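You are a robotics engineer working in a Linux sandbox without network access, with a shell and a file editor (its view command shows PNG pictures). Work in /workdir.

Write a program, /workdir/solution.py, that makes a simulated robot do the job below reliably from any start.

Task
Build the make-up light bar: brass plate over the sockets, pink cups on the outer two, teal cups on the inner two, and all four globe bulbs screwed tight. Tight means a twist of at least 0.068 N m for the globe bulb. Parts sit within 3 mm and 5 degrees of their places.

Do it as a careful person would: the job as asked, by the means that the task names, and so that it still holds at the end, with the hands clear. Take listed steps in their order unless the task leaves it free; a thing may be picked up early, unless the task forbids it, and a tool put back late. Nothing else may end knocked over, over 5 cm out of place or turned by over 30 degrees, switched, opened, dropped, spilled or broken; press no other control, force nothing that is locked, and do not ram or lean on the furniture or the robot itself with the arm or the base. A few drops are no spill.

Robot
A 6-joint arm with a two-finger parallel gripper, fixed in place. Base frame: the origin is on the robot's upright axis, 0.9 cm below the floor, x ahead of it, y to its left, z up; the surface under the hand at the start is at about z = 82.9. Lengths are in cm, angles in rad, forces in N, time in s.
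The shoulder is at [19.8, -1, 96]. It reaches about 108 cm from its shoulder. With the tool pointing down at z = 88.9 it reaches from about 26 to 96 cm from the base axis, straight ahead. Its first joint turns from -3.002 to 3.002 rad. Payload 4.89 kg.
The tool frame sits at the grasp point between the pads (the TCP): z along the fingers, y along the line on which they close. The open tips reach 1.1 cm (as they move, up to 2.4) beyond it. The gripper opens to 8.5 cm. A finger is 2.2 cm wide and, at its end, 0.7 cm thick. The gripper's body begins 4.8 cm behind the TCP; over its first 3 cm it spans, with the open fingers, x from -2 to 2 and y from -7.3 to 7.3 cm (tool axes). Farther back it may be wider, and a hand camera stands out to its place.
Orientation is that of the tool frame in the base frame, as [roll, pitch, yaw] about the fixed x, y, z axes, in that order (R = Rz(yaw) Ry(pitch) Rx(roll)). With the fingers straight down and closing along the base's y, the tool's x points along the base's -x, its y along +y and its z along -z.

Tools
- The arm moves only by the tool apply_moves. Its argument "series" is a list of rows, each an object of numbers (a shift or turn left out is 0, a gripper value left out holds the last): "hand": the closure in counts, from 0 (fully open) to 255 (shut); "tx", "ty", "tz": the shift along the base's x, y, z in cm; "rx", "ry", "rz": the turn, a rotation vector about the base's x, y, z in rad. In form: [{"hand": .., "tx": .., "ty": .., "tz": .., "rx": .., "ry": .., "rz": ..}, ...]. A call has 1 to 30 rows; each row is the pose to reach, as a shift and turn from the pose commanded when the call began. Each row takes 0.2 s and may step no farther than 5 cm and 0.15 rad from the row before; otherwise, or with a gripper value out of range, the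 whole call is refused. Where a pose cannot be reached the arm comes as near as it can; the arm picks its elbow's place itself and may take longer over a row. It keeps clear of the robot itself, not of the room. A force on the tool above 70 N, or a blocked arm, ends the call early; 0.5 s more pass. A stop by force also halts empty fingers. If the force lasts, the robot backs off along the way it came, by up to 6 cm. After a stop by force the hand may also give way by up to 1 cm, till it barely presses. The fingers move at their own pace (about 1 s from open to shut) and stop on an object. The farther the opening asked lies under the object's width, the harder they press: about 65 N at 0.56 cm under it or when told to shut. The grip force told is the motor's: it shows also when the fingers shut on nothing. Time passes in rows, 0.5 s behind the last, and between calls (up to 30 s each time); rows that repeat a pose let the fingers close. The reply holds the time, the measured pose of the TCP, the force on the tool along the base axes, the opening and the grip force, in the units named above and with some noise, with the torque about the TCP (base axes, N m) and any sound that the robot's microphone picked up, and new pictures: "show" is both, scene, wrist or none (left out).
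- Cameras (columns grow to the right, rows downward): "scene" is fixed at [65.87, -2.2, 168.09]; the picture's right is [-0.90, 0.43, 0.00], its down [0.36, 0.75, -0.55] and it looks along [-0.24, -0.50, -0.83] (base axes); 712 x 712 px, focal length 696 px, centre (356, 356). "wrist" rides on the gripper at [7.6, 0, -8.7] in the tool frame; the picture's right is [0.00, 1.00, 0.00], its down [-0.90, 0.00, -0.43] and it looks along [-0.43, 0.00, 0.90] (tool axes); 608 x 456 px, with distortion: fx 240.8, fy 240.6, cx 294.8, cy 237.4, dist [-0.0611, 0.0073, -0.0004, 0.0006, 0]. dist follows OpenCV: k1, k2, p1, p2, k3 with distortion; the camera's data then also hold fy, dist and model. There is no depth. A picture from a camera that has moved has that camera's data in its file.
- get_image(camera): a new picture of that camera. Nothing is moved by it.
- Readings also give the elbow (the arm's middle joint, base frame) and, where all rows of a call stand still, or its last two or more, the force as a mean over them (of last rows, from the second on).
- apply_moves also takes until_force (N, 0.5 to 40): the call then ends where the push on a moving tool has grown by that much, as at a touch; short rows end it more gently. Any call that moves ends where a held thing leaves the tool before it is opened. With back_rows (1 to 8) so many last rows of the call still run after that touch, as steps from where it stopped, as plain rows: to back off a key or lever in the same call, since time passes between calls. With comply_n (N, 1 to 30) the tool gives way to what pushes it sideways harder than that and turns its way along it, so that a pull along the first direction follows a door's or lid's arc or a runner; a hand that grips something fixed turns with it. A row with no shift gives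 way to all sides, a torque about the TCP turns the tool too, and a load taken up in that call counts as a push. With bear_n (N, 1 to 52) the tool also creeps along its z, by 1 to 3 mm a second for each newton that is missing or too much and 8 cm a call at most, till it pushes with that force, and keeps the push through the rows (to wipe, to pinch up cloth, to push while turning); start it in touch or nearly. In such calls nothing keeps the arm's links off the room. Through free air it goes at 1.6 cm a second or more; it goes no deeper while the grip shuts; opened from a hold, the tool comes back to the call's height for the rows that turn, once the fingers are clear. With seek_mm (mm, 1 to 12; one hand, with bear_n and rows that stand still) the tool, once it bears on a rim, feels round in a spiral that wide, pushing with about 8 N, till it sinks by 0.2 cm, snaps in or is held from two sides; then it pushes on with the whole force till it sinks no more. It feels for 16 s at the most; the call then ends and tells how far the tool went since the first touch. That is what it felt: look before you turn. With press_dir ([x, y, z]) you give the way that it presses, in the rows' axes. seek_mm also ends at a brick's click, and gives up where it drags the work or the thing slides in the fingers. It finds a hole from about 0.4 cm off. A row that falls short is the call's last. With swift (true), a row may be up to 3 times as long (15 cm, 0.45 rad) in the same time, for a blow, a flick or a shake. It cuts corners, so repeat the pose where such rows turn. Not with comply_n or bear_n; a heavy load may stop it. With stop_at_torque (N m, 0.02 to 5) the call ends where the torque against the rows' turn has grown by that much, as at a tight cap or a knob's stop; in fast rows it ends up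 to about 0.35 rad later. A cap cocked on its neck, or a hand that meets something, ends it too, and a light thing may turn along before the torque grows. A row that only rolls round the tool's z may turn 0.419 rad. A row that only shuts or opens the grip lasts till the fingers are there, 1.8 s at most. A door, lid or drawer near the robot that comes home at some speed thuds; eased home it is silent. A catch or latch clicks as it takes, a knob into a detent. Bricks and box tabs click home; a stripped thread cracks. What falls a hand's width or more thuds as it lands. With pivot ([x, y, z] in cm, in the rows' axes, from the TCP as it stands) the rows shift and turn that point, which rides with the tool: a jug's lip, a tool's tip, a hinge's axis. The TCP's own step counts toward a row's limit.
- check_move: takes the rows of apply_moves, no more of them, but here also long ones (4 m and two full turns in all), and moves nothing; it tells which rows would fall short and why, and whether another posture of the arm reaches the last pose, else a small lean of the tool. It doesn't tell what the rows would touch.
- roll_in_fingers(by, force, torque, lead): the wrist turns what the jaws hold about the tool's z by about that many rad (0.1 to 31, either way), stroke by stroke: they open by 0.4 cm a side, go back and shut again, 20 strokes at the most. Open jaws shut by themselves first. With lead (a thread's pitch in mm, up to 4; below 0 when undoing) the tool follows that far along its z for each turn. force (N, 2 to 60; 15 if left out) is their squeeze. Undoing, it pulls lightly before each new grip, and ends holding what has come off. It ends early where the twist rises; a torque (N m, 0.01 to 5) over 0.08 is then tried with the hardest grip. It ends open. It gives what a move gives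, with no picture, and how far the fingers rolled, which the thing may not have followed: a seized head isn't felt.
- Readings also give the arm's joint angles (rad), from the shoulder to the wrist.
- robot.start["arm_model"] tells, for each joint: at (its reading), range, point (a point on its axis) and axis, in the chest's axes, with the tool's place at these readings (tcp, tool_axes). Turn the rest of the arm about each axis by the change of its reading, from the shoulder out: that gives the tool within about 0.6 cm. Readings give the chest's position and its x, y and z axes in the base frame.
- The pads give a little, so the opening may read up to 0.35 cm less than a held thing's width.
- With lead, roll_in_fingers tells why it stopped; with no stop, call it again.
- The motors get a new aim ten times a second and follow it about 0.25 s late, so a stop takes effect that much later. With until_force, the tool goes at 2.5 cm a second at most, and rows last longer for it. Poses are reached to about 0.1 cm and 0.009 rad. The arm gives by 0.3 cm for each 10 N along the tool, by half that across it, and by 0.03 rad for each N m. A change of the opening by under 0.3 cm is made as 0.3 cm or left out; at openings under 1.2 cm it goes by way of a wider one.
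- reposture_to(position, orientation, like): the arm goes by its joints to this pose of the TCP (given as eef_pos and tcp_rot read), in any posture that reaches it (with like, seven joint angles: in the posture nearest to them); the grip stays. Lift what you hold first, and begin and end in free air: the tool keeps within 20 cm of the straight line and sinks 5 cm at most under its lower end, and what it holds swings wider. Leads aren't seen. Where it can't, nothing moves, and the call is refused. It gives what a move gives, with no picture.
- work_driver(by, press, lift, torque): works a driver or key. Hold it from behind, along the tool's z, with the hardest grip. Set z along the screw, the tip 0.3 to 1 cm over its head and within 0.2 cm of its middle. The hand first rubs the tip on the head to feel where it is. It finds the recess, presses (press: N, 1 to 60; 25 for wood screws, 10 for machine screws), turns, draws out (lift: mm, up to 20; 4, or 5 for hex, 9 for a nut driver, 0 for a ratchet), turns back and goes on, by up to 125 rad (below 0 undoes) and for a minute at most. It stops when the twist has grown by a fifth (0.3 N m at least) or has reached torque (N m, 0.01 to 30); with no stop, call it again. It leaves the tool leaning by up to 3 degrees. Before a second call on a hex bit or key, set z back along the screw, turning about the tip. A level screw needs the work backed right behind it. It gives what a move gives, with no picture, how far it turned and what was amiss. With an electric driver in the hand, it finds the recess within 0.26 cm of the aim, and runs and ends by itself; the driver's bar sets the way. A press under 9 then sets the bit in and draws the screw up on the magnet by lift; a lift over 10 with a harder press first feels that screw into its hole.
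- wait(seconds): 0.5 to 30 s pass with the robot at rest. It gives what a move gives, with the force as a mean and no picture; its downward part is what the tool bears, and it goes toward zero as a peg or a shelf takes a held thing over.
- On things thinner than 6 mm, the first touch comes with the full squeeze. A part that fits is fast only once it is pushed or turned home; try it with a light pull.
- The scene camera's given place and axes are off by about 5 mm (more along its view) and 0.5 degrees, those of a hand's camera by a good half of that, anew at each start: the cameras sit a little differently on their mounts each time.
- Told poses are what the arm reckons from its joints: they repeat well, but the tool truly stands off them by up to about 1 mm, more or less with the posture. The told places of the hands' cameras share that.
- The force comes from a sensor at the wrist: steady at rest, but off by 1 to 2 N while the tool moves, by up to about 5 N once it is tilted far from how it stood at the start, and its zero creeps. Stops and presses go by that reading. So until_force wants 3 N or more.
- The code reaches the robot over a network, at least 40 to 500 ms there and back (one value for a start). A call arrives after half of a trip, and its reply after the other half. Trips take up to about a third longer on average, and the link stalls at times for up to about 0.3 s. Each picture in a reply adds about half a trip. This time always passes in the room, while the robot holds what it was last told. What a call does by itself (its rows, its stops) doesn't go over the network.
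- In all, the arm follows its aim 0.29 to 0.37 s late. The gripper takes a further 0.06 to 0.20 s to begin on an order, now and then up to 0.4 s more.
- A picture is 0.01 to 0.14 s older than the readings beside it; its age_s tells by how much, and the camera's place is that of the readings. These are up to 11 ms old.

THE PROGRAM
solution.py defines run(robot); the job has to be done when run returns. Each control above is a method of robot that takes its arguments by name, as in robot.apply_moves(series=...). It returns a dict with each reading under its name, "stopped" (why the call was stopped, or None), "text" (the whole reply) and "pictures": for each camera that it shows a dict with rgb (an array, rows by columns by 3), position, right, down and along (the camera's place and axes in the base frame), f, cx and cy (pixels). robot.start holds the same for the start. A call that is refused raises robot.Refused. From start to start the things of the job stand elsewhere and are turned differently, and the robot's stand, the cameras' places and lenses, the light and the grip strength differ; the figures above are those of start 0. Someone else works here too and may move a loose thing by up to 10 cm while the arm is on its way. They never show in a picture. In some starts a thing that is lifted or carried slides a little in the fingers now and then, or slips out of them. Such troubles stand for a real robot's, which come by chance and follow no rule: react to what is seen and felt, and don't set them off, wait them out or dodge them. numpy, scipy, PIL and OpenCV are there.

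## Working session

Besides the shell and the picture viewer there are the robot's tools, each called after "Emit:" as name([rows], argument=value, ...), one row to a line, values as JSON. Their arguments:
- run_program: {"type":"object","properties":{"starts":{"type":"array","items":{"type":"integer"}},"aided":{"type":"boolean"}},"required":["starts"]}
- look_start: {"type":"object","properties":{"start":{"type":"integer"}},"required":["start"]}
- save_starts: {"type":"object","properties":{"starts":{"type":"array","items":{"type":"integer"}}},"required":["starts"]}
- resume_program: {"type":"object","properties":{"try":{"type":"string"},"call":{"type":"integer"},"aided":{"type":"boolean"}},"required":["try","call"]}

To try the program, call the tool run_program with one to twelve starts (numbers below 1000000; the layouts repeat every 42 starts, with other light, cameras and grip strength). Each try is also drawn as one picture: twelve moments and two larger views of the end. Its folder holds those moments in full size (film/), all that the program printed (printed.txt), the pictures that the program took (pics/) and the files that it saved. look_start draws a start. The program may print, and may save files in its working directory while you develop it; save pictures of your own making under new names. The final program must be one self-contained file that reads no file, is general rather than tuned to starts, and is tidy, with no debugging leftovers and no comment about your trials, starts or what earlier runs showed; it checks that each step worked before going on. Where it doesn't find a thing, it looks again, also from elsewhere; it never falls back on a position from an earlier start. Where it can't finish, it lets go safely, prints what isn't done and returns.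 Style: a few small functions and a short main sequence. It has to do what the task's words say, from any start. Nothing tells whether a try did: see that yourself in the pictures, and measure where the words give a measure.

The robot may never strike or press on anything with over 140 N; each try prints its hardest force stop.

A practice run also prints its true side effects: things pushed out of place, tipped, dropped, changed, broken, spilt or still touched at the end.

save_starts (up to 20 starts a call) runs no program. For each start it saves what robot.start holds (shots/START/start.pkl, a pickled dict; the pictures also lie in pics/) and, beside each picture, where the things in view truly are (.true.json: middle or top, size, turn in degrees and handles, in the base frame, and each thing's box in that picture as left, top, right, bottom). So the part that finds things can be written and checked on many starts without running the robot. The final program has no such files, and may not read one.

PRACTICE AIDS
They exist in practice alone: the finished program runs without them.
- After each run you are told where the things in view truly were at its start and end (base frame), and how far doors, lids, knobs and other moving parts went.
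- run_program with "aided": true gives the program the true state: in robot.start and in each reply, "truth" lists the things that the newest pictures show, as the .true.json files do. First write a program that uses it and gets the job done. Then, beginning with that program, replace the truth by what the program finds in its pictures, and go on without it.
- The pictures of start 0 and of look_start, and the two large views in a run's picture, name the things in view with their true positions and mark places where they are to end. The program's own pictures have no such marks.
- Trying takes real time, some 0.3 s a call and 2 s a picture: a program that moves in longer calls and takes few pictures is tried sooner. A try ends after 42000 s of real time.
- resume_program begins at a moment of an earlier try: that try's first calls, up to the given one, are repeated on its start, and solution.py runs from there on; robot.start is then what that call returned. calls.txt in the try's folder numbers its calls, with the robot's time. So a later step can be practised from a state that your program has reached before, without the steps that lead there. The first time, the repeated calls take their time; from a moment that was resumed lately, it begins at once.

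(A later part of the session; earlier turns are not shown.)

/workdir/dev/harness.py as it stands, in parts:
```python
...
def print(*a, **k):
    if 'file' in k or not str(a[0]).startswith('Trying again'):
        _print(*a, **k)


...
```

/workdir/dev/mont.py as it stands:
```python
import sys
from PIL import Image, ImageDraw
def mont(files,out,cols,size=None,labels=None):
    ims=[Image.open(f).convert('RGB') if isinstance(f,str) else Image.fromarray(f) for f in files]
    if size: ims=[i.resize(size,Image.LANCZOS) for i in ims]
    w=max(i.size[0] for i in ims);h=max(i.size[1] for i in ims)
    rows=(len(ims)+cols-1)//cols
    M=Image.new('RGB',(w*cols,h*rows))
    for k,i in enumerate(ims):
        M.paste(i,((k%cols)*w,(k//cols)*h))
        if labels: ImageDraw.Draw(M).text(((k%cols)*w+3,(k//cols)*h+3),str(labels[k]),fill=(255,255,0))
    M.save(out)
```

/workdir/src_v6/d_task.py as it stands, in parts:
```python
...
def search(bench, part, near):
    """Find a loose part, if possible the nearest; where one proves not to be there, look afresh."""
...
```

```bash
cd /workdir && cat src/b_view.py
```

```text
# ---------------------------------------------------------------- pictures

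class View:
    """A picture with its camera; `mount` is a small shift and turn of that camera."""

    def __init__(self, picture, mount=np.zeros(6)):
        self.picture = picture
        told = np.array([picture[k] for k in ("right", "down", "along")], float)
        self.eye = picture["position"] + mount[:3] @ told
        self.axes = turn(mount[3:]) @ told
        self.edge_fields = {}

    def project(self, points):
        p = self.picture
        local = ((points - self.eye) @ self.axes.T).astype(np.float32)
        depth = np.maximum(local[..., 2], 0.1)
        x, y = local[..., 0] / depth, local[..., 1] / depth
        k1, k2, p1, p2 = map(float, p.get("dist", np.zeros(5))[:4])
        r = np.minimum(x * x + y * y, 4)
        gain = 1 + r * (k1 + r * k2)
        return np.stack([p["cx"] + p["f"] * (x * gain + 2 * p1 * x * y + p2 * (r + 2 * x * x)),
                         p["cy"] + p.get("fy", p["f"]) * (y * gain + p1 * (r + 2 * y * y) + 2 * p2 * x * y)], -1)

    @staticmethod
    def read(layer, pixels):
        """The layer's values at these pixels; zero outside the picture."""
        grid = pixels.reshape(len(pixels), -1, 2).astype(np.float32)
        values = cv2.remap(layer, grid, None, cv2.INTER_LINEAR)
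        return values.reshape(pixels.shape[:-1] + layer.shape[2:])

    def shows(self, point):
        """Whether the point lies well inside the hand camera's picture, above the fingers."""
        column, row = self.project(point)
        return 30 < column < 578 and 25 < row < 270

    def ray_axes(self, point):
        """Axes whose z runs from the camera to the point and whose x is the picture's right."""
        z = unit(point - self.eye)
        y = unit(np.cross(z, self.axes[0]))
        return np.column_stack([np.cross(y, z), y, z])

    def colour(self, points):
        return self.read(self.picture["rgb"].astype(np.float32) / 255, self.project(points))

    def edges(self, blur):
        """Edge strength against its surroundings, as a vector at twice the gradient's angle."""
        if blur not in self.edge_fields:
            image = cv2.GaussianBlur(self.picture["rgb"].astype(np.float32), (0, 0), blur)
            gy, gx = np.gradient(image, axis=(0, 1))
            energy = (gx * gx + gy * gy).sum(-1) + 1e-6
            around = cv2.GaussianBlur(energy, (0, 0), 2.5 * blur) + (4 / blur) ** 2
            field = np.dstack([(gx * gx - gy * gy).sum(-1), (2 * gx * gy).sum(-1)])
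            self.edge_fields[blur] = field / np.sqrt(energy * around)[..., None]
        return self.edge_fields[blur]

    def match(self, strokes, blur=0.8):
        """How well each stroke lies on an edge: about 1 on a clear one, 0 on none."""
        ends = self.project(strokes)
        edge = self.read(self.edges(blur), ends.mean(-2))
        dx, dy = np.moveaxis(ends[..., 1, :] - ends[..., 0, :], -1, 0)
        along = edge[..., 0] * (dy * dy - dx * dx) - edge[..., 1] * 2 * dx * dy
        return np.maximum(along / (dx * dx + dy * dy + 1e-9), 0)


def greenest(rgb, share, slack=0.0):
    """Which colours are among the greenest share of them or within the slack of it, in any light."""
    greenness, lit = np.log((rgb[..., 1] + 0.02) / (rgb[..., 0] + 0.02)), rgb.max(-1) > 0.1
    return lit & (greenness > np.quantile(np.r_[greenness[lit], 0], 1 - share) - slack)


def plane_grid(centre, reach, step):
    """Points (rows along y, columns along x) of a level square round the centre."""
    x, y = np.meshgrid(*[np.arange(-reach, reach + step / 2, step)] * 2)
    return centre + np.dstack([x, y, 0 * x])


def see_board(view):
    """The green board's middle, within the arm's working range, and the way that it lies; or None."""
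    grid = plane_grid(BOARD_Z * UP, 124, 1.0)
    possible = (apart(grid, 0 * UP) > WORK_RANGE[0]) & (apart(grid, 0 * UP) < WORK_RANGE[1])
    rgb = view.colour(grid)
    green = (greenest(rgb, 0.03, slack=0.15) & (rgb[..., 1] > 1.1 * rgb[..., 2])).astype(np.float32)
    patch = plane_grid(np.zeros(3), 38, 1.0)
    board, best = None, 0.25
    for heading in np.radians(np.arange(0, 180, 2)):
        beyond = np.maximum(abs(patch @ level(heading)) - BOARD_SIZE[0] / 2,
                            abs(patch @ level(heading + np.pi / 2)) - BOARD_SIZE[1] / 2)
        inside, border, around = beyond < 0, (beyond > -3) & (beyond < 0), (beyond > 0) & (beyond < 4)
        kernel = (inside / inside.sum() + border / border.sum()) / 2 - around / around.sum()
        score = cv2.filter2D(green, -1, kernel, borderType=cv2.BORDER_CONSTANT) * possible
        if score.max() > best:
            board, best = Pose(grid.reshape(-1, 3)[score.argmax()], turn(heading * UP)), score.max()
    return board


def tint_masks(rgb, green):
    """Where the colours are those of each part; the board's green serves as the white balance."""
    r, g, b = np.moveaxis(np.log((rgb + 0.02) / (green + 0.02)), -1, 0)
    red, blue, lit = r - g, b - g, rgb.max(-1) > 0.1
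    return {"brass": lit & (red > 0.2) & (blue < -0.2),
            "teal": lit & (red < -0.2) & (blue > -0.1),
            "pink": lit & (red > 0.3) & (red < 1.0) & (blue > 0.14),
            "white": (g > 0.3) & (red > 0.03) & (red < 0.32) & (blue > 0.08)}


def spots(mask, grid, radius):
    """The middles of round patches of about this radius in the mask, the clearest first."""
    step = grid[0, 1, 0] - grid[0, 0, 0]
    out = apart(plane_grid(np.zeros(3), step * np.ceil(1.5 * radius / step), step), 0 * UP) / radius
    disc, around = (out > 0.4) & (out < 1), (out > 1.15) & (out < 1.5)
    kernel = disc / disc.sum() - around / around.sum()
    score = cv2.filter2D(mask.astype(np.float32), -1, kernel, borderType=cv2.BORDER_CONSTANT)
    return peaks(score, grid, 0.3)


def fit(views, outline, guess, reach, along=None):
    """The pose near the guess whose outline lies best on the views' edges, and how well it does.

    reach: how far to search, as shifts along and turns about the axes `along` (the guess's own).
    """
    along = guess.axes if along is None else along

    def posed(change):
        return Pose(guess.position + change[..., :3] @ along.T, turn(change[..., 3:] @ along.T) @ guess.axes)

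    reach = np.array(reach, float)
    pool = reach * RNG.uniform(-1, 1, (3000, 6)) * RNG.uniform(0, 1, (3000, 1)) ** 0.5
    for blur in [2.5] * 3 + [1.5] * 4 + [0.9] * 9:
        poses = posed(pool)
        score = np.mean([view.match(outline(poses, view.eye), blur).mean(-1) for view in views], 0)
        best = pool[np.argsort(-score)[:30]]
        a, b, c = best[RNG.integers(30, size=(3, 400))]
        children = a + (b - c) * RNG.uniform(0, 1, (400, 1)) + reach * RNG.normal(0, 0.01 * blur, (400, 6))
        pool = np.vstack([best, np.clip(children, -reach, reach)])
    return posed(best[:8].mean(0)), score.max()


def peaks(score, grid, floor):
    """The places of the score's local maxima, best first."""
    top = (score >= cv2.dilate(score, np.ones((11, 11)))) & (score > floor)
    return grid[top][np.argsort(-score[top])][:40]


def rows_among(points):
    """Each set of four points that stand in a line at the sockets' pitch."""
    for i, end in enumerate(points):
        for start in points[:i]:
            row = np.linspace(start, end, 4)
            gaps = apart(row[:, None], points).min(1)
            if abs(apart(start, end) / (3 * PITCH) - 1) < 0.15 and gaps.max() < 0.45:
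                yield row


def row_pose(view, row, heading):
    """The pose of a row, at the distance that its pitch tells and with its x about the heading."""
    middle = view.eye + (row.mean(0) - view.eye) * 3 * PITCH / apart(row[0], row[3])
    return Pose(middle, turn((heading + wrap(2 * (bearing(row[3] - row[0]) - heading)) / 2) * UP))


def bores(view, centre, reach):
    """Places near the centre, at its height, that show a dark bore in a white ring."""
    grid = plane_grid(centre, reach, 0.1)
    blue = view.colour(grid)[..., 2].copy()
    ring = cv2.circle(np.zeros((19, 19), np.uint8), (9, 9), 9, 1)
    return peaks(cv2.erode(blue, ring) - cv2.blur(blue, (7, 7)), grid, 0.08)


def see_socket(view, guess, reach):
    """The middle of the socket's top near the guess, taken at the guess's height, or None."""
    for spot in bores(view, guess, reach + 1)[:1]:
        pose, quality = fit([view], socket_outline, Pose(spot), (0.25, 0.25, 0, 0, 0, 0))
        if quality > 0.35:
            return pose.position
    return None
```

```bash
cd /workdir && cat dev/harness.py dev/mkdev.sh dev/lib.py; ls dev; ls runs | tail -40
```

```text
import pickle, traceback, time
np.set_printoptions(precision=2, suppress=True, linewidth=200)
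LOG = []
DEV = dict(screw=(0, 1, 2, 3), drop={}, only=None)
CTX = dict(bench=None, stack=[], count={})


class Spy:
    def __init__(self, robot):
        self._r = robot; self.start = robot.start; self.Refused = robot.Refused
        LOG.append(('start', {}, robot.start)); self.n = 0

    def __getattr__(self, name):
        def call(**k):
            if name == 'apply_moves':
                inject(k)
            r = getattr(self._r, name)(**k)
            if CTX.pop('resync', False):
                r = self._r.apply_moves(series=[{'tz': 0.0}] * 3)
                if r['gripper_force'] < 5 or True:
                    CTX['arm'].reply = r; CTX['arm'].aim = CTX['arm'].tool
                    LOG.append((name, k, r))
                    raise Trouble('dropped')
            q = dict(r)
            q['pictures'] = {c: {**p, 'rgb': cv2.imencode('.png', p['rgb'])[1]} for c, p in (r.get('pictures') or {}).items()}
            LOG.append((name, k, q))
            if r.get('stopped') and ('until_force' not in k and 'stop_at_torque' not in k or 'left' in str(r.get('stopped'))):
                note('STOP', r['stopped'][:90], kit(r['eef_pos']))
            if r.get('sound') or 'thud' in r.get('text', '') or 'crack' in r.get('text', ''):
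                note('SOUND', r.get('sound'), r['text'][-120:])
            if 'seek_mm' in k:
                note('SEEK', r['text'][-160:])
            return r
        return call


DROP_RNG = np.random.default_rng()


def inject(k):
    rows = k['series']; arm = CTX['arm']; key = CTX.get('key')
    if CTX['stack'][-1:] != ['carry'] or CTX['stack'][-2] != 'seat' or DEV['drop'].get(key, 0) <= 0 or np.hypot(rows[-1]['tx'], rows[-1]['ty']) < 4:
        return
    DEV['drop'][key] -= 1
    w = arm.reply['width']
    if key[0] != 'brass plate' and DROP_RNG.random() < DEV.get('late', .3):
        d = 8 * level(CTX['bench'].across)
        rows += [{**rows[-1], 'tx': rows[-1]['tx'] + d[0] * f, 'ty': rows[-1]['ty'] + d[1] * f} for f in (.25, .5, .75, 1)]
        j = len(rows) - int(DROP_RNG.integers(1, 4))
    else:
        j = int(DROP_RNG.integers(0, max(len(rows) - 1, 1)))
    rows += [dict(rows[-1]) for _ in range(3)]
    if DEV.get('late', .3) and len(rows) < 29:
        pass
    del rows[30:]
    for i, row in enumerate(rows):
        if i >= j:
            row['hand'] = 255 * (1 - (w + (1.2 if w < 4 else .5) if i < j + 3 else w - .4) / 8.5)
    note('INJECT', key, j, len(rows) - 3)
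    CTX['resync'] = True


def note(*a):
    with open('notes.txt', 'a') as f:
        print(len(LOG) - 1, next((l[2]['clock'] for l in LOG[::-1] if 'clock' in l[2]), 0), *a, file=f)


def kit(p):
    b = CTX['bench']
    return np.array(p) if b is None else b.bar.inverse().point(p) + [0, 9, SOCKET_TOP]


def newest_truth():
    return next((l[2]['truth'] for l in LOG[::-1] if l[2].get('truth') and l[2].get('pictures')), [])


def true_err(outline, pose):
    name, up = ('plate', .75) if outline is plate_outline else ('socket cup', 1.0) if outline is cup_outline else ('globe', 1.45)
    T = [t for t in newest_truth() if name in t['name']]
    if not T:
        return None
    t = min(T, key=lambda t: np.linalg.norm(np.array(t['centre']) - pose.position))
    return (pose.position - up * pose.axes[:, 2] - t['centre']).round(2), t['tilt']


def traced(name, after=None, before=None):
    f = globals()[name]

    def g(*a, **k):
        CTX['stack'].append(name)
        CTX['count'][name] = CTX['count'].get(name, 0) + 1
        try:
            if before and before(*a, **k):
                return None
            r = f(*a, **k)
            if after:
                after(r, *a, **k)
            return r
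        except Trouble as t:
            note('TROUBLE in', name, t)
            raise
        finally:
            CTX['stack'].pop()
    globals()[name] = g


def after_fit(r, views, outline, guess, reach, along=None):
    where = CTX['stack'][-2] if len(CTX['stack']) > 1 else ''
    outline = getattr(outline, 'outline', outline)
    if outline is socket_outline or where == 'locate':
        return
    pose, q = r
    LOG.append(('fit', dict(tag=where, mount=CTX['arm'].mount, n=len(views), guess=(guess.position, guess.axes)), dict(position=pose.position, axes=pose.axes, quality=q)))
    if where != 'survey' and (where != 'with_stem' or q > .45):
        d = CTX['arm'].tool.axes.T @ (pose.position - guess.position) if where == 'in_hand' else kit(pose.position)
        note(' ', where, 'q %.2f' % q, d, 'tilt %.1f' % np.degrees(pose.tilt()), 'err', true_err(outline, pose))


def before_install(bench, part, socket):
    CTX['bench'] = bench; CTX['key'] = (part.name, socket)
    note('== install', part.name, socket)


def after_in_hand(r, arm, part, held, view):
    if r is not held:
        note('  SLID', r.position - held.position, Rotation.from_matrix(r.axes @ held.axes.T).as_rotvec())


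def before_search(bench, part, near):
    if part in bench.look_first:
        bench.arm.send(np.zeros(6), 1, show='both')
        note('TRUTH', [(t['name'][:5], kit(t['centre']).round(1).tolist(), t['tilt']) for t in newest_truth() if part.name[-3:] in t['name']])


traced('fit', after_fit)
traced('locate', lambda r, b, *a: after_fit(r, *a))
traced('set_down', lambda r, b, part, held, tool: note('  SETDOWN', kit((b.arm.tool @ held).position), b.arm.reply['width']))
traced('pull_clear', lambda r, b, p: note('  PULLED', kit(b.arm.tool.position), b.arm.reply['contact_force']))
traced('approach', lambda r, arm, tool, o: r or note('  BUMP', kit(tool.position), 'short', kit(arm.tool.position) - kit(tool.position), 'lean %.2f' % (np.pi - tool.tilt()), 'head %.0f' % np.degrees(wrap(tool.heading() - CTX['bench'].bar.heading()))))
traced('survey', lambda r, b, v, part, c: note('  survey', part.name, [kit(p.position).round(1).tolist() for p in r]))
traced('inspect')
traced('sits', lambda r, *a: note('  sits ->', r))
traced('with_stem')
traced('search', None, before_search)
traced('calibrate', lambda r, arm, bar: note('calib', arm.mount.round(3).tolist(), r.position, r.position - bar.position))
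traced('sight_sockets', lambda r, *a: note('sightings', len(r)))
traced('in_hand', after_in_hand)
traced('install', None, before_install)
traced('pick', lambda r, b, part, pose, tool: note('  picked', b.arm.reply['width'], b.arm.reply['gripper_force'], r.position, 'lean %.2f' % (np.pi - b.arm.tool.tilt()), 'slant %.2f' % (np.pi - r.tilt()), 'head %.0f' % np.degrees(wrap(b.arm.tool.heading() - b.bar.heading()))))
traced('seat', lambda r, b, part, held, k: note('  seated', (b.arm.tool @ held).position - b.place_of(part, k).position, b.arm.reply['contact_force']))
traced('carry')
traced('twist', lambda r, arm, angle, rate, limit: (r[1] or rate < .1) and note('  twist %.3f' % r[0], r[1], rate, arm.reply['torque'][2], arm.reply['contact_force']))
traced('turn_till_tight', lambda r, arm, first: note('  tight', r, arm.reply['torque']))
traced('screw')
_complete = complete


def complete(bench, step, *a):
    if step is screw and a[0] not in DEV['screw'] or step is install and (DEV['only'] and a[0].name not in DEV['only'] or any(k is a[0] and apart(p.position, bench.place_of(*a).position) < 1 for k, p in bench.placed)):
        return
    try:
        _complete(bench, step, *a)
    except Trouble as t:
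        if not DEV['drop'] or a[0] is PLATE:
            raise
        print('FAILED', getattr(a[0], 'name', ''), a[-1], t)
        bench.rise()


def drops(plate, cup, bulb):
    DEV['screw'] = ()
    DEV['drop'] = {('brass plate', None): plate, **{(c, k): cup for c in ('pink cup', 'teal cup') for k in range(4)}, **{('bulb', k): bulb for k in range(4)}}


_Arm = Arm


def Arm(robot):
    CTX['arm'] = _Arm(robot)
    return CTX['arm']


_run = run
_print = print


def print(*a, **k):
    if 'file' in k or not str(a[0]).startswith('Trying again'):
        _print(*a, **k)


def run(robot):
    try:
        _run(Spy(robot))
    except Exception:
        note(traceback.format_exc())
        print(traceback.format_exc()[-300:])
    pickle.dump(LOG, open('log.pkl', 'wb'))


def resumed(robot, mount, bar, heading, green=(.3, .42, .3)):
    """A bench for a try that is resumed (aided)."""
    robot.start.setdefault('arm_model', {'point': [[6., 0, 0]]})
    arm = Arm(Spy(robot)); arm.mount = np.array(mount)
    b = Bench.__new__(Bench)
    global find_bar, calibrate
    find_bar = lambda arm: (None, np.array(green, np.float32))
    calibrate = lambda arm, r: Pose(bar, turn(np.radians(heading + 180) * UP))
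    b.__init__(arm); CTX['bench'] = b
    b.holders = [b.bar.point([x, -18.2, 1.3]) for x in (9.2, 1.2, -6.8, -14.8)]
    return b


def know(b):
    b.rise()
    v = b.arm.view_of(b.bar.point([5, -6, -SOCKET_TOP]), (3, 0, 28))
    c = v.colour(plane_grid(b.bar.point([10, -9, -SOCKET_TOP]), 12, .5)); b.green = np.median(c[greenest(c, .45)], 0)
    b.arm.send(np.zeros(6), 1, show='both')
    for part, k, name in [(PLATE, None, 'plate')] + [(c, k, 'socket cup') for k, c in enumerate((PINK, TEAL, TEAL, PINK))] + [(BULB, k, 'globe') for k in range(4)]:
        p = b.place_of(part, k)
        if any(name in t['name'] and apart(np.array(t['centre']), p.position) < .6 for t in newest_truth()):
            b.placed.append((part, p))


def experiment(f):
    def run(robot):
        try:
            f(robot)
        except Exception:
            note(traceback.format_exc()); print(traceback.format_exc()[-300:])
        pickle.dump(LOG, open('log.pkl', 'wb'))
    return run


def truth_of(name):
    CTX['arm'].send(np.zeros(6), 1, show='both')
    T = [t for t in newest_truth() if name in t['name']]
    note('TRUTH', [(kit(t['centre']).round(1).tolist(), t['tilt']) for t in T])
    return T


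def carry_on(*a):
    @experiment
    def go(robot):
        global Bench, Arm
        b = resumed(robot, *a); know(b)
        b.loose[BULB] = [Pose(np.array(t['centre']) + 1.45 * UP) for t in newest_truth() if 'globe' in t['name'] and kit(t['centre'])[1] < -8]
        for part in CUPS + (BULB,):
            b.look_first[part] = b.spot(0, -9)
        Bench = lambda arm: b
        Arm = lambda robot: b.arm
        _run(b.arm.robot)
    return go
#!/bin/bash
cd /workdir; cat src/a_head.py src/b_view.py src/c_arm.py src/d_task.py dev/harness.py > solution.py; for x in "$@"; do echo "$x" >> solution.py; done; python -m py_compile solution.py
import pickle,glob,time,sys
exec(''.join(open(f'/workdir/src/{f}.py').read() for f in ('a_head','b_view','c_arm','d_task')))
from mont import mont
np.set_printoptions(precision=3,suppress=True,linewidth=200)
def load(run):
    L=pickle.load(open(glob.glob(f'/workdir/runs/{run}/log.pkl')[0],'rb'))
    return L
def pic(r,cam='wrist'):
    p=dict(r['pictures'][cam])
    if p['rgb'].ndim<3: p['rgb']=cv2.imdecode(p['rgb'],1)
    return p
def toolof(r): return Pose(r['eef_pos'],Rotation.from_euler('xyz',r['tcp_rot']).as_matrix())
def shots(L): return [i for i,l in enumerate(L) if i and 'wrist' in (l[2].get('pictures') or {})]
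def truths(r,name): return [t for t in r.get('truth',[]) if name in t['name']]
def overlay(v,strokes,centre,r=55,size=330,col=(0,0,255)):
    x,y=v.project(centre).round().astype(int); k=size/(2*r)
    M=np.array([[k,0,-(x-r)*k],[0,k,-(y-r)*k]])
    im=cv2.warpAffine(v.picture['rgb'],M,(size,size),flags=cv2.INTER_CUBIC)
    for q in v.project(strokes).mean(-2).reshape(-1,2):
        cv2.circle(im,tuple(((M@[*q,1])*16).astype(int).tolist()),20,col,-1,cv2.LINE_AA,4)
    return im
def fits(L,part=None,tag=''):
    for i,(n,k,r) in enumerate(L):
        if n=='fit' and (part is None or k['part']==part) and tag in k['tag']:
            j=max(s for s in shots(L) if s<i)
            yield i,j,k,Pose(r['position'],r['axes']),r['quality']
MOUNT={'014_start1':[0.112,0.255,-0.138,-0.003,-0.003,0.001],'015_start2':[-0.345,0.036,-0.465,0,-0.004,0],'015_start3':[-0.055,0.111,0.077,0.003,-0.002,0],'015_start5':[-0.188,0.162,-0.32,0.005,-0.001,0.003],'015_start6':[0.398,-0.279,0.243,-0.002,-0.005,0.004],'015_start8':[0.123,-0.038,-0.26,0.003,0,0.001]}

def is_green(rgb):
    hue, saturation, value = np.moveaxis(cv2.cvtColor(rgb, cv2.COLOR_RGB2HSV), -1, 0)
    return (hue > 60) & (hue < 160) & (saturation > 0.12) & (value > 0.1)
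ba0.py
ba1.py
base.py
calls.py
cupset.pkl
cupset.py
e1.py
e10.py
e11.py
e2.py
e3.py
e4.py
e5.py
e6.py
e7.py
e8.py
e9.py
e_miss.py
e_miss2.py
e_miss3.py
ed.py
fallback_v1.py
geo.py
harness.py
lib.py
m1.png
m2.png
mk.sh
mkdev.sh
mock.py
mont.py
moved.py
n.sh
peek.py
sheet.py
stats.py
t1.py
t10.py
t11.py
t12.py
t13.py
t14.py
t15.py
t16.py
t17.py
t18.py
t19.py
t2.py
t20.py
t21.py
t22.py
t23.py
t24.py
t24b.py
t25.py
t26.py
t27.py
t28.py
t29.py
t3.py
t30.py
t31.py
t32.py
t33.py
t4.py
t40.py
t41.py
t42.py
t43.py
t5.py
t6.py
t7.py
t8.py
t9.py
truth.py
047_start236
048_start1012
048_start1024
048_start1025
048_start1026
048_start1027
048_start1028
048_start1029
048_start1030
048_start1031
048_start1032
048_start1033
048_start1034
049_start1027
050_start1027
051_start1027
051_start1030
052_start1035
052_start1036
052_start1037
052_start1038
052_start1039
052_start1040
052_start1041
052_start1042
052_start1043
052_start1044
052_start1045
052_start1046
053_start1036
054_start1036
055_start1036
056_start1036
057_start1036
058_start1036
059_start1036
060_start1036
061_start1036
062_start1036
063_start1036
```

```bash
cd /workdir && cat dev/t43.py; ls dev/e_miss*; cat dev/e_miss3.py 2>/dev/null | head -80; cat dev/sheet.py dev/calls.py
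```

```text
from lib import *
ims=[]
for run,I in (('060_start1036',(9,18,27,36,45,54,63,72,81)),('063_start1036',(10,20,30,40,50,60,70,80,64))):
    L=load(run)
    for i in I:
        im=cv2.resize(pic(L[i][2])['rgb'][190:310,235:355],(312,312),interpolation=cv2.INTER_CUBIC)
        cv2.putText(im,f'{run[:3]} {i}',(4,20),0,.7,(0,0,255),2); ims.append(im)
cv2.imwrite('../pics/sheet.png',np.vstack([np.hstack(ims[i:i+6]) for i in range(0,18,6)])[...,::-1])
dev/e_miss.py
dev/e_miss2.py
dev/e_miss3.py
@experiment
def run(robot):
    b = resumed(robot, [0.077, 0.087, -0.03, 0.005, -0.003, 0.004], [44.96, -30.85, 86.72], -133.8); arm = b.arm
    def state(tag):
        v = arm.look()
        t = min((t for t in newest_truth() if 'globe' in t['name']), key=lambda t: np.linalg.norm(np.array(t['centre']) - arm.tool.position))
        note(tag, 'tool', kit(arm.tool.position), 'bulb', kit(t['centre']), t['tilt'], 'in tool', arm.tool.inverse().point(t['centre']), arm.reply['width'], arm.reply['gripper_force'], arm.reply['contact_force'])
        return v
    v = state('first')
    held = arm.tool.inverse() @ Pose(np.array([53.7, -33.3, 92.0]) + 1.45 * UP)
    for off in ((.65, 0), (0, .65), (0, -.7), (.6, .6), (0, 1.0), (0, -1.0), (0, 1.6), (0, -1.6)):
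        arm.move(tool_for(b, BULB, held, b.place_of(BULB, 2) + (-8 * level(b.across) + 2.3 * UP)), step=2)
        v = state('aside')
        held = in_hand(arm, BULB, held, v)
        exp = b.bar.point(ROW[2]); top = see_socket(v, exp, 1.0)
        b.bar += 0 if top is None else top - exp
        home = tool_for(b, BULB, held, b.place_of(BULB, 2) @ Pose([*off, 0]))
        arm.move(home + 1.9 * UP, step=2)
        s = arm.feel_to(home + -0.5 * UP)
        note(off, '   stopped', s, 'over home %.2f' % (arm.tool.position[2] - home.position[2]), arm.reply['contact_force'])
        arm.send(np.zeros(6), 4, bear_n=8, seek_mm=5, press_dir=[0, 0, -1])
        s = arm.feel_to(arm.aim.at_height(home.position[2] - 0.5))
        note(off, '   stopped', s, 'over home %.2f' % (arm.tool.position[2] - home.position[2]), arm.reply['contact_force'])
        state('down')
        arm.move(arm.aim + 3 * UP, step=1)
import sys,glob,json,os
from PIL import Image, ImageDraw
run,i0,i1=sys.argv[1],int(sys.argv[2]),int(sys.argv[3])
step=int(sys.argv[4]) if len(sys.argv)>4 else 1
fs=sorted(glob.glob(f'runs/{run}/pics/*wrist.png'),key=lambda f:int(os.path.basename(f).split('_')[0]))
sel=[(f,int(os.path.basename(f).split('_')[0])) for f in fs]
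sel=[s for s in sel if i0<=s[1]<=i1][::step]
print(len(sel),[s[1] for s in sel])
W,H=380,285; C=5
im=Image.new('RGB',(W*C,H*((len(sel)+C-1)//C)))
for k,(f,i) in enumerate(sel):
    p=Image.open(f).resize((W,H)); d=ImageDraw.Draw(p); d.rectangle([0,0,60,12],fill='black'); d.text((2,0),f'pic {i}',fill='yellow')
    im.paste(p,((k%C)*W,(k//C)*H))
im.save('pics/sheet.png')
from lib import *
np.set_printoptions(precision=1)
L=load(sys.argv[1])
for i in range(int(sys.argv[2]),min(len(L),int(sys.argv[3]))):
    n,k,r=L[i]
    if n=='apply_moves':
        e=k['series'][-1]
        print(i,r['clock'],len(k['series']),np.array([e.get(a,0) for a in ('tx','ty','tz')]),'->',np.array(r['eef_pos']),'lean %.2f'%(np.pi-toolof(r).tilt()),r['width'],r['gripper_force'],r['contact_force'],(r['stopped'] or '')[:70], np.array(r['joint angles']) if len(sys.argv)>4 else '')
```

```bash
cd /workdir/dev && sed -i 's/80,64)/80,63)/' t43.py && python t43.py; cd ..; cat runs/060_start1036/notes.txt | cut -c1-220 | grep -v "in_hand\|with_stem" | head -40; cat runs/063_start1036/notes.txt | cut -c1-220 | grep -v "in_hand\|with_stem" | head -60
```

```text
1 607.8 first tool [ 4.25  1.24 11.69] bulb [4.28 1.05 9.75] 0 in tool [0.3  0.05 1.93] 4.97 13.5 [1.9, -0.8, -0.1]
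3 610.2 aside tool [ 4.25  1.24 11.69] bulb [4.28 1.05 9.75] 0 in tool [0.3  0.05 1.93] 4.97 13.1 [1.7, -0.7, -0.2]
7 613.8 above (0, 0) tool [ 4.22  9.2  11.23] bulb [4.27 9.1  9.35] 0 in tool [0.38 0.07 1.84] 4.97 13.2 [1.5, -0.8, -0.3]
8 616.4    stopped True over home 0.06 [2.8, -1.9, 0.7]
9 617.7 down tool [4.22 9.13 9.42] bulb [4.27 8.96 7.55] 0 in tool [0.31 0.06 1.85] 4.97 13.5 [4.6, -1.3, 0.6]
12 622.2 aside tool [ 4.18  1.21 11.67] bulb [4.24 1.04 9.75] 1 in tool [0.33 0.07 1.9 ] 4.97 12.6 [1.3, -0.8, 0.0]
16 625.9 above (0, 0.45) tool [ 4.16  9.65 11.29] bulb [4.17 9.51 9.35] 1 in tool [0.36 0.01 1.91] 4.97 13.3 [1.8, -0.9, -0.2]
17 628.3    stopped True over home 0.27 [3.9, -3.2, 0.6]
18 629.6 down tool [4.21 9.55 9.65] bulb [4.23 9.3  7.75] 6 in tool [0.25 0.03 1.9 ] 4.97 13.3 [3.9, -3.3, 0.7]
21 634.1 aside tool [ 4.23  1.22 11.68] bulb [4.28 1.3  9.85] 6 in tool [0.55 0.05 1.75] 4.97 12.7 [1.2, -0.6, 0.1]
23 634.1   SLID [ 0.33 -0.05 -0.2 ] [ 0.   -0.09  0.  ]
25 637.5 above (0.45, 0) tool [ 4.72  8.81 11.1 ] bulb [4.74 9.58 9.55] 1 in tool [1.02 0.02 1.4 ] 4.97 12.6 [1.3, -0.5, -0.2]
26 639.5    stopped True over home 0.87 [1.1, -0.8, 0.9]
27 640.9 down tool [ 4.71  8.76 10.1 ] bulb [4.81 9.51 8.55] 1 in tool [1.  0.1 1.4] 4.97 12.3 [1.2, -0.6, 0.8]
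30 645.4 aside tool [ 4.26  0.85 11.53] bulb [4.36 1.6  9.95] 1 in tool [1.   0.1  1.43] 4.97 12.5 [0.8, 0.0, -0.1]
32 645.4   SLID [ 0.48 -0.01 -0.3 ] [ 0.  0. -0.]
34 648.8 above (0, -0.45) tool [ 4.27  7.86 10.88] bulb [4.32 8.63 9.35] 1 in tool [1.01 0.05 1.38] 4.97 12.4 [1.3, -0.5, -0.3]
35 651.1    stopped True over home 0.25 [1.1, 0.1, 0.9]
36 652.5 down tool [4.26 7.89 9.27] bulb [4.32 8.77 7.65] 5 in tool [1.13 0.05 1.46] 4.97 12.1 [-1.0, 2.6, 1.7]
39 656.8 aside tool [ 4.28  0.27 11.32] bulb [4.3  1.13 9.75] 4 in tool [1.11 0.01 1.4 ] 4.97 12.3 [0.9, -0.4, -0.3]
41 656.8   SLID [-0.03  0.02  0.08] [ 0.    0.08 -0.  ]
43 660.4 above (0, 0.65) tool [ 4.25  8.99 11.  ] bulb [4.29 9.79 9.35] 1 in tool [1.17 0.04 1.41] 4.97 12.4 [1.5, -0.8, -0.2]
44 662.2    stopped True over home 1.04 [1.5, -0.7, 0.5]
45 663.5 down tool [ 4.25  8.97 10.2 ] bulb [4.29 9.79 8.55] 0 in tool [1.2  0.04 1.4 ] 4.97 12.6 [1.4, -0.7, -0.1]
48 668.0 aside tool [ 4.25  0.34 11.44] bulb [4.32 1.09 9.75] 0 in tool [1.13 0.07 1.46] 4.97 12.4 [1.4, -0.5, -0.3]
52 671.7 above (0.65, 0) tool [ 4.88  8.31 11.05] bulb [4.86 9.09 9.35] 0 in tool [ 1.16 -0.03  1.46] 4.97 12.4 [1.7, -1.0, -0.4]
53 673.5    stopped True over home 1.02 [1.4, -0.7, 0.5]
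54 674.9 down tool [ 4.88  8.29 10.17] bulb [4.86 9.09 8.55] 0 in tool [ 1.17 -0.03  1.38] 4.97 12.7 [1.5, -0.9, 0.4]
57 679.4 aside tool [ 4.21  0.31 11.48] bulb [4.26 1.04 9.85] 0 in tool [1.1  0.05 1.41] 4.97 12.7 [1.7, -0.6, -0.1]
61 682.8 above (0, -0.65) tool [ 4.26  7.67 11.05] bulb [4.35 8.43 9.45] 0 in tool [1.12 0.09 1.37] 4.97 12.5 [1.8, -0.9, -0.1]
62 684.6    stopped True over home 1.04 [1.4, -0.6, 0.6]
63 686.0 down tool [ 4.26  7.63 10.19] bulb [4.35 8.43 8.55] 0 in tool [1.18 0.09 1.4 ] 4.97 12.8 [1.5, -0.5, 0.1]
66 690.3 aside tool [ 4.25  0.35 11.4 ] bulb [4.26 1.15 9.75] 0 in tool [1.18 0.01 1.41] 4.97 12.2 [1.3, -0.5, -0.2]
70 693.9 above (0, 0.9) tool [ 4.21  9.27 10.99] bulb [ 4.24 10.    9.35] 0 in tool [1.11 0.03 1.42] 4.97 12.7 [1.9, -0.6, -0.3]
71 695.8    stopped True over home 1.02 [1.3, -0.9, 0.6]
72 697.1 down tool [ 4.21  9.21 10.17] bulb [ 4.24 10.    8.55] 0 in tool [1.16 0.03 1.38] 4.97 12.3 [1.3, -1.2, -0.1]
75 701.6 aside tool [ 4.17  0.35 11.47] bulb [4.2  1.09 9.85] 0 in tool [1.11 0.02 1.39] 4.97 12.9 [1.5, -0.3, -0.7]
79 705.1 above (0, -0.9) tool [ 4.26  7.44 11.03] bulb [4.27 8.23 9.35] 0 in tool [1.17 0.   1.44] 4.97 12.6 [1.9, -0.8, 0.0]
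80 707.0    stopped True over home 1.03 [1.5, -0.1, 0.4]
81 708.3 down tool [ 4.26  7.42 10.18] bulb [4.27 8.23 8.55] 0 in tool [1.18 0.01 1.39] 4.97 12.3 [1.5, -0.3, 0.2]
1 607.8 first tool [ 4.25  1.19 11.69] bulb [4.28 1.   9.75] 0 in tool [0.3  0.05 1.93] 4.97 13.5 [1.9, -0.8, -0.1]
3 610.2 aside tool [ 4.25  1.19 11.69] bulb [4.28 1.   9.75] 0 in tool [0.3  0.05 1.93] 4.97 13.1 [1.7, -0.7, -0.2]
7 614.3 (0.65, 0)    stopped True over home 0.99 [1.4, -0.8, 0.5]
8 619.1 STOP stopped in row 4: it sank and bears again, or is held from two sides; the commanded pose i [4.39 8.85 9.37]
8 619.1 SEEK 0, 0.0, 0.0], [0.0, 1.0, 0.0], [0.0, 0.0, 1.0]]
stopped in row 4: it sank and bears again, or is held from two sides; the commanded pose is now the measured one
9 620.3 (0.65, 0)    stopped True over home 0.00 [2.0, -1.5, 1.1]
10 621.6 down tool [4.39 8.83 9.36] bulb [4.41 8.96 7.55] 0 in tool [0.6  0.1  1.71] 4.97 13.1 [3.0, -2.4, 0.0]
13 625.9 aside tool [ 4.27  1.23 11.65] bulb [4.32 1.39 9.85] 2 in tool [0.62 0.08 1.7 ] 4.97 12.8 [1.5, -0.3, -0.3]
15 625.9   SLID [ 0.29 -0.07 -0.14] [-0.03 -0.02  0.01]
17 630.0 (0, 0.65)    stopped True over home 1.07 [1.3, -1.1, 0.6]
18 634.5 STOP stopped in row 4: it sank and bears again, or is held from two sides; the commanded pose i [4.26 9.08 9.49]
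18 634.5 SEEK 0, 0.0, 0.0], [0.0, 1.0, 0.0], [0.0, 0.0, 1.0]]
stopped in row 4: it sank and bears again, or is held from two sides; the commanded pose is now the measured one
19 635.6 (0, 0.65)    stopped True over home 0.17 [3.0, -2.1, 0.2]
20 637.0 down tool [4.26 9.05 9.48] bulb [4.29 9.11 7.65] 4 in tool [0.52 0.1  1.75] 4.97 12.6 [2.4, -1.4, 0.1]
23 641.5 aside tool [ 4.28  0.95 11.6 ] bulb [4.26 1.05 9.75] 3 in tool [0.54 0.07 1.77] 4.97 12.1 [1.6, -0.2, -0.2]
25 641.5   SLID [ 0.01  0.02 -0.01] [ 0.   -0.06  0.  ]
27 645.4 (0, -0.7)    stopped True over home 1.05 [1.4, -0.4, 0.6]
28 650.4 STOP stopped in row 4: it sank and bears again, or is held from two sides; the commanded pose i [4.19 8.49 9.45]
28 650.4 SEEK 0, 0.0, 0.0], [0.0, 1.0, 0.0], [0.0, 0.0, 1.0]]
stopped in row 4: it sank and bears again, or is held from two sides; the commanded pose is now the measured one
29 651.5 (0, -0.7)    stopped True over home 0.17 [0.9, -0.3, 0.7]
30 652.9 down tool [4.19 8.49 9.45] bulb [4.18 8.78 7.65] 3 in tool [0.6  0.05 1.72] 4.97 12.8 [0.9, -0.6, 0.2]
33 657.1 aside tool [ 4.31  0.79 11.55] bulb [4.31 1.14 9.75] 3 in tool [0.66 0.08 1.71] 4.97 13.0 [1.2, -0.2, -0.3]
35 657.1   SLID [-0.02  0.01  0.05] [-0.    0.06 -0.  ]
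37 661.3 (0.6, 0.6)    stopped True over home 1.05 [1.6, -0.6, 0.7]
38 672.4 STOP stopped in row 4: it sank and bears again, or is held from two sides; the commanded pose i [4.31 8.9  9.42]
38 672.4 SEEK 0, 0.0, 0.0], [0.0, 1.0, 0.0], [0.0, 0.0, 1.0]]
stopped in row 4: it sank and bears again, or is held from two sides; the commanded pose is now the measured one
39 673.5 (0.6, 0.6)    stopped True over home 0.09 [1.8, -1.0, 0.5]
40 674.9 down tool [4.31 8.9  9.42] bulb [4.29 9.08 7.55] 0 in tool [0.62 0.12 1.77] 4.97 12.6 [1.6, -0.7, 0.2]
43 679.6 aside tool [ 4.33  0.86 11.6 ] bulb [4.4  1.01 9.75] 2 in tool [0.59 0.15 1.76] 4.97 12.3 [1.8, -0.6, -0.8]
47 683.6 (0, 1.0)    stopped True over home 1.09 [1.4, -0.6, 0.4]
48 690.7 STOP stopped in row 4: it sank and bears again, or is held from two sides; the commanded pose i [4.14 9.54 9.63]
48 690.7 SEEK 0, 0.0, 0.0], [0.0, 1.0, 0.0], [0.0, 0.0, 1.0]]
stopped in row 4: it sank and bears again, or is held from two sides; the commanded pose is now the measured one
49 691.9 (0, 1.0)    stopped True over home 0.29 [2.7, -2.0, 0.6]
50 693.2 down tool [4.13 9.53 9.63] bulb [4.21 9.5  7.75] 7 in tool [0.43 0.16 1.83] 4.97 13.5 [2.0, -1.4, 0.2]
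53 697.7 aside tool [ 4.27  0.93 11.63] bulb [4.31 0.87 9.75] 7 in tool [0.39 0.12 1.84] 4.97 13.0 [1.4, -0.5, -0.3]
57 701.7 (0, -1.0)    stopped True over home 0.98 [2.1, -1.1, 0.7]
58 708.5 STOP stopped in row 4: it sank and bears again, or is held from two sides; the commanded pose i [4.52 7.69 8.61]
58 708.5 SEEK 0, 0.0, 0.0], [0.0, 1.0, 0.0], [0.0, 0.0, 1.0]]
stopped in row 4: it sank and bears again, or is held from two sides; the commanded pose is now the measured one
59 709.4 (0, -1.0)    stopped False over home -0.54 [2.0, -0.6, -0.2]
60 710.7 down tool [4.5  7.65 8.79] bulb [4.58 7.49 6.95] 14 in tool [0.31 0.14 1.82] 4.97 12.6 [2.2, -0.9, -0.2]
63 715.2 aside tool [ 4.29  0.84 11.65] bulb [4.36 0.63 9.85] 14 in tool [0.23 0.15 1.79] 4.97 12.9 [1.8, -0.4, -0.2]
67 720.1 (0, 1.6)    stopped True over home -0.15 [0.7, -0.2, 0.5]
68 737.4 SEEK t since the first touch: [-0.41, 0.24, -0.41]
chest position: [-0.01, -0.02, 96.0]
chest axes: [[1.0, 0.0, 0.0001], [0.0, 1.0, -0.0001], [-0.0001, 0.0001, 1.0]]
69 738.4 (0, 1.6)    stopped False over home -0.57 [1.0, 0.9, 7.3]
70 739.7 down tool [ 4.1  10.94  8.76] bulb [ 4.2  10.45  7.25] 28 in tool [-0.09  0.19  1.57] 4.97 12.9 [1.0, 0.7, 7.2]
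73 744.4 aside tool [ 4.15  0.9  11.59] bulb [ 4.28  0.41 10.05] 28 in tool [-0.12  0.19  1.61] 4.97 12.6 [1.8, -0.6, -0.5]
77 749.0 (0, -1.6)    stopped False over home -0.45 [2.0, -1.2, -0.1]
78 767.3 SEEK  tool went since the first touch: [0.24, -0.5, -0.17]
chest position: [-0.0, -0.03, 96.0]
chest axes: [[1.0, 0.0, 0.0001], [0.0, 1.0, 0.0], [-0.0001, 0.0, 1.0]]
79 769.2 (0, -1.6)    stopped False over home -0.87 [2.0, -0.9, -0.6]
80 770.6 down tool [3.91 6.77 8.45] bulb [4.04 6.06 7.05] 38 in tool [-0.36  0.19  1.52] 4.97 13.1 [2.1, -0.9, -0.7]
```

View /workdir/pics/sheet.png

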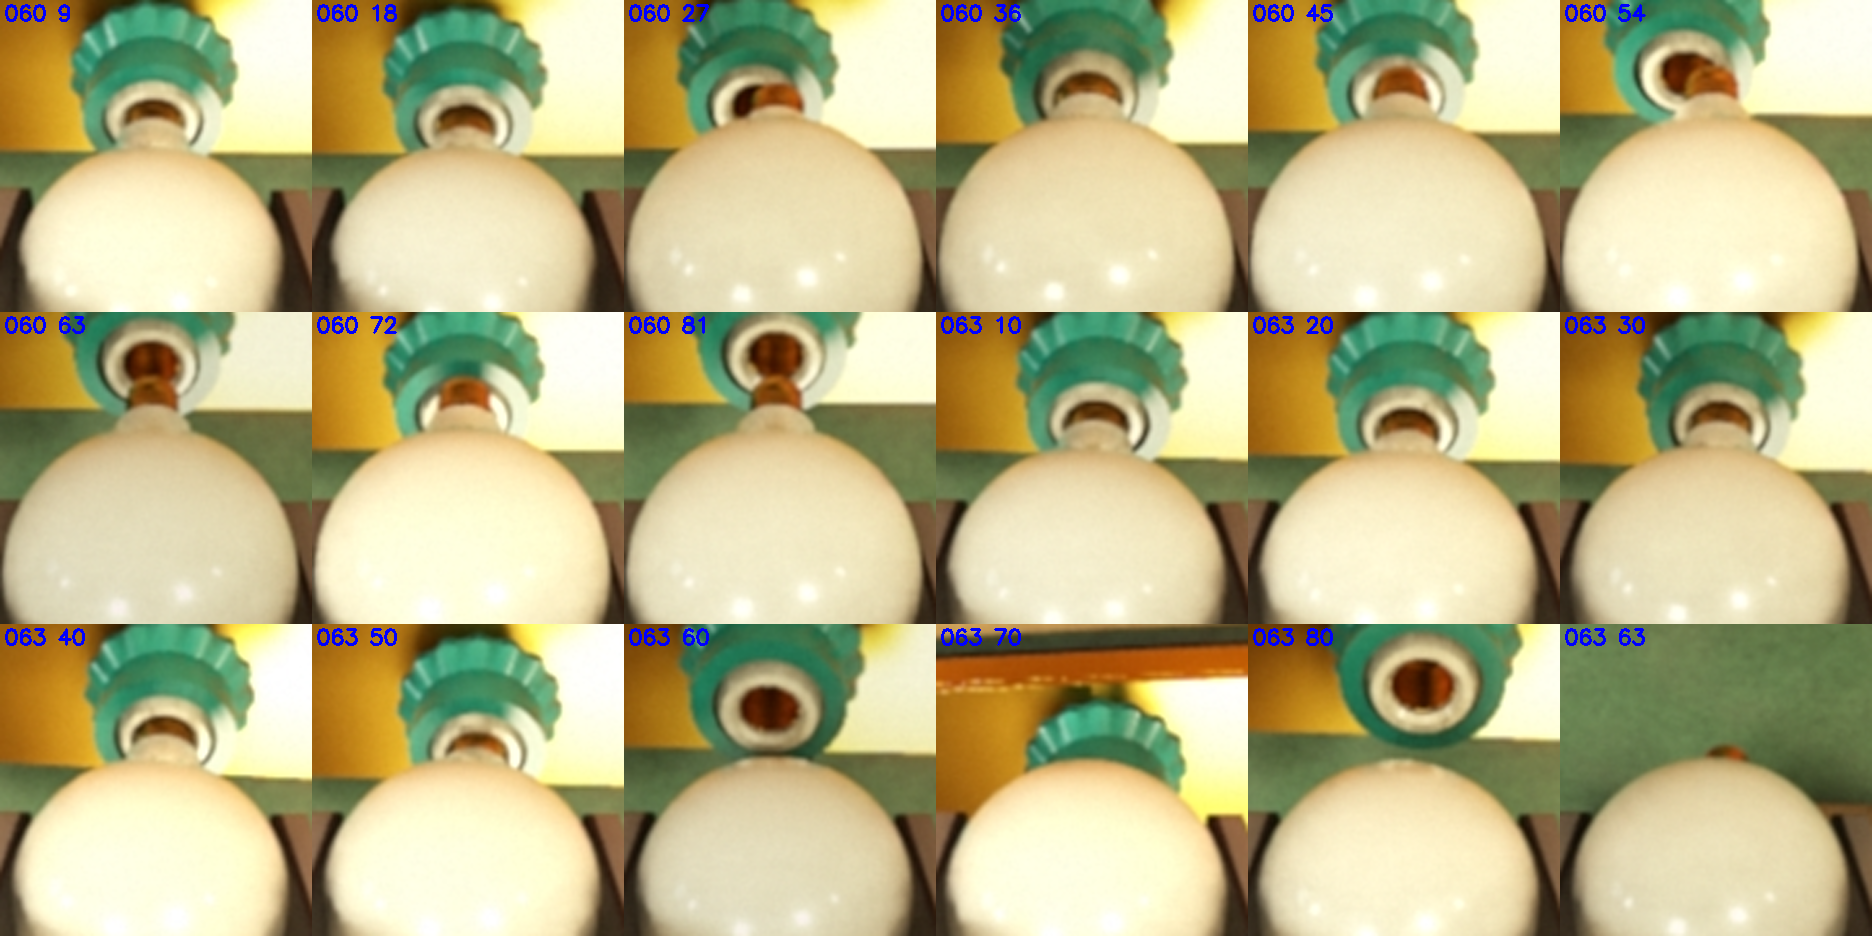

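```bash
cd /workdir && python - <<'E'
import glob,re
for f in sorted(glob.glob('runs/*/notes.txt')):
    part=None
    for l in open(f):
        if '== install' in l: part=l.split('== install')[1].strip()
        if 'SLID' in l and int(f[5:8])>=30 and int(f[5:8])<58: print(f[5:-10],part,l.strip()[:90])
E
```

```text
031_start23 teal cup 1 346 486.4   SLID [0.05 0.03 0.54] [-0.01 -0.01  0.02]
031_start33 bulb 0 661 903.4   SLID [ 0.01 -0.   -0.06] [ 0.01 -0.04 -0.01]
031_start34 brass plate None 91 143.8   SLID [0.08 0.05 0.02] [ 0.03 -0.01  0.  ]
031_start34 bulb 1 765 1148.2   SLID [-0.07 -0.01  0.28] [ 0.01 -0.04 -0.01]
031_start34 bulb 3 1057 1477.1   SLID [-0.02 -0.    0.08] [-0.01 -0.07  0.01]
032_start56 brass plate None 51 69.0   SLID [0.05 0.02 0.79] [ 0.03 -0.    0.01]
032_start71 bulb 2 432 607.7   SLID [-0.12 -0.04 -0.05] [ 0.    0.02 -0.  ]
032_start76 bulb 1 416 489.4   SLID [ 0.04  0.01 -0.24] [-0.01 -0.01  0.  ]
032_start79 brass plate None 50 60.6   SLID [ 0.04 -0.02  0.6 ] [-0.01 -0.01 -0.  ]
032_start81 bulb 3 483 786.1   SLID [-0.19 -0.01  0.01] [ 0.01  0.02 -0.  ]
032_start83 pink cup 3 161 216.7   SLID [ 0.08 -0.    0.21] [-0.01  0.01 -0.  ]
037_start215 bulb 3 478 696.6   SLID [ 0.1   0.01 -0.37] [-0.01 -0.02  0.  ]
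037_start245 bulb 2 402 583.6   SLID [ 0.27 -0.01 -0.63] [ 0.01 -0.03 -0.  ]
039_start1005 bulb 1 316 421.8   SLID [-0.11  0.08  0.  ] [ 0.01  0.01 -0.  ]
039_start1005 bulb 2 395 552.7   SLID [ 0.24  0.04 -0.64] [-0.   -0.03  0.  ]
039_start1009 bulb 3 485 695.7   SLID [ 0.27  0.03 -0.58] [ 0.01 -0.03 -0.  ]
051_start1030 brass plate None 54 65.3   SLID [ 0.12  0.02 -0.05] [ 0.01 -0.01  0.  ]
053_start1036 pink cup 0 92 130.0   SLID [0.16 0.09 0.06] [ 0.03 -0.15  0.03]
053_start1036 pink cup 0 161 250.8   SLID [0.21 0.04 0.13] [ 0.03  0.03 -0.02]
```

```bash
cd /workdir && sed -n 315,345p runs/052_start1036/calls.txt; cat runs/052_start1036/printed.txt; ls runs/052_start1036
```

```text
315 600.9 s apply_moves
316 602.2 s apply_moves
317 603.3 s apply_moves
318 605.1 s apply_moves
319 606.4 s apply_moves
320 608.6 s apply_moves
321 611.2 s apply_moves
322 612.9 s apply_moves
323 615.2 s apply_moves
324 616.1 s apply_moves
325 617.1 s apply_moves
326 617.2 s check_move
327 619.0 s apply_moves
328 619.1 s check_move
329 620.7 s apply_moves
330 621.6 s check_move
331 625.1 s apply_moves
332 625.3 s check_move
333 628.5 s apply_moves
334 632.0 s apply_moves
335 634.3 s apply_moves
336 634.5 s check_move
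337 638.0 s apply_moves
338 638.2 s check_move
339 639.7 s apply_moves
340 640.7 s check_move
341 644.2 s apply_moves
342 644.5 s check_move
343 647.6 s apply_moves
344 651.1 s apply_moves
345 653.5 s apply_moves
Trying again: something is in the way round the bulb.
Trying again: no bulb is to be seen.
Trying again: no bulb is to be seen.
Trying again: no bulb is to be seen.
Trying again: no bulb is to be seen.
Trying again: no bulb is to be seen.
Trying again: no bulb is to be seen.
Trying again: the hand did not get where it was sent.
Trying again: the bulb is not in the fingers.
Stopped: this step does not work out. Not done: the bulb in socket 4, tightening bulb 4.
calls.txt
film
film.png
pics
printed.txt
solution.py
```

```bash
cd /workdir && python - <<'E'
import glob,re,numpy as np,collections
np.set_printoptions(precision=2,suppress=True,linewidth=200)
D=collections.defaultdict(list);S=collections.defaultdict(list);Q=[]
for f in sorted(glob.glob('runs/*/notes.txt')):
    if not 30<=int(f[5:8])<54: continue
    part=None; prev=''
    for l in open(f):
        if '== install' in l: part=l.split('== install')[1].split()[-2]
        m=re.search(r'in_hand q (\S+) \[([^\]]*)\]',l)
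        if m: D[part].append([float(m[1]),np.linalg.norm(np.array(m[2].split(),float))])
        m=re.search(r'seated \[([^\]]*)\]',l)
        if m: S[part].append(np.array(m[1].split(),float))
        if 'in_hand q' in prev and part=='bulb':
            m=re.search(r'with_stem q (\S+)',l); Q.append(float(m[1]) if m else 0)
        prev=l
for p in D:
    d=np.array(D[p]); print(p,len(d),'q',np.quantile(d[:,0],[0,.05,.5]),'delta',np.quantile(d[:,1],[.5,.9]),np.sort(d[:,1])[-12:])
    s=np.array(S[p]); print('  seated z',np.sort(s[:,2])[:6],np.median(s[:,2]),np.sort(s[:,2])[-8:],'lat',np.sort(np.hypot(s[:,0],s[:,1]))[-6:])
print(np.sort(Q)[:20],np.median(Q))
E
grep -l with_skirt dev/*.py; grep -n -A8 "def with_skirt" dev/t4*.py | head -30
```

```text
plate 37 q [0.55 0.58 0.62] delta [0.07 0.11] [0.09 0.09 0.09 0.09 0.09 0.1  0.1  0.11 0.11 0.13 0.6  0.79]
  seated z [-0.16 -0.15 -0.14 -0.13 -0.12 -0.12] -0.08 [-0.05 -0.05 -0.05 -0.04 -0.03  0.07  0.63  0.75] lat [0.09 0.09 0.09 0.09 0.1  0.21]
cup 137 q [0.74 0.95 1.07] delta [0.13 0.19] [0.2  0.21 0.21 0.21 0.21 0.21 0.22 0.22 0.23 0.25 0.31 0.54]
  seated z [-0.1  -0.08 -0.07 -0.06 -0.06 -0.05] 0.04 [0.14 0.14 0.2  0.3  0.32 0.42 0.76 0.95] lat [0.11 0.14 0.17 0.17 0.19 0.64]
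bulb 125 q [0.73 0.83 1.04] delta [0.11 0.19] [0.22 0.24 0.24 0.28 0.29 0.3  0.32 0.38 0.64 0.67 0.68 0.69]
  seated z [-0.45 -0.41 -0.41 -0.24 -0.12 -0.09] 0.09 [0.2  0.2  0.22 0.23 0.23 0.24 0.25 0.39] lat [0.19 0.24 0.39 0.44 0.45 0.47]
[0.56 0.57 0.57 0.58 0.58 0.59 0.59 0.59 0.59 0.6  0.6  0.6  0.6  0.6  0.61 0.61 0.61 0.61 0.61 0.61] 0.66
```

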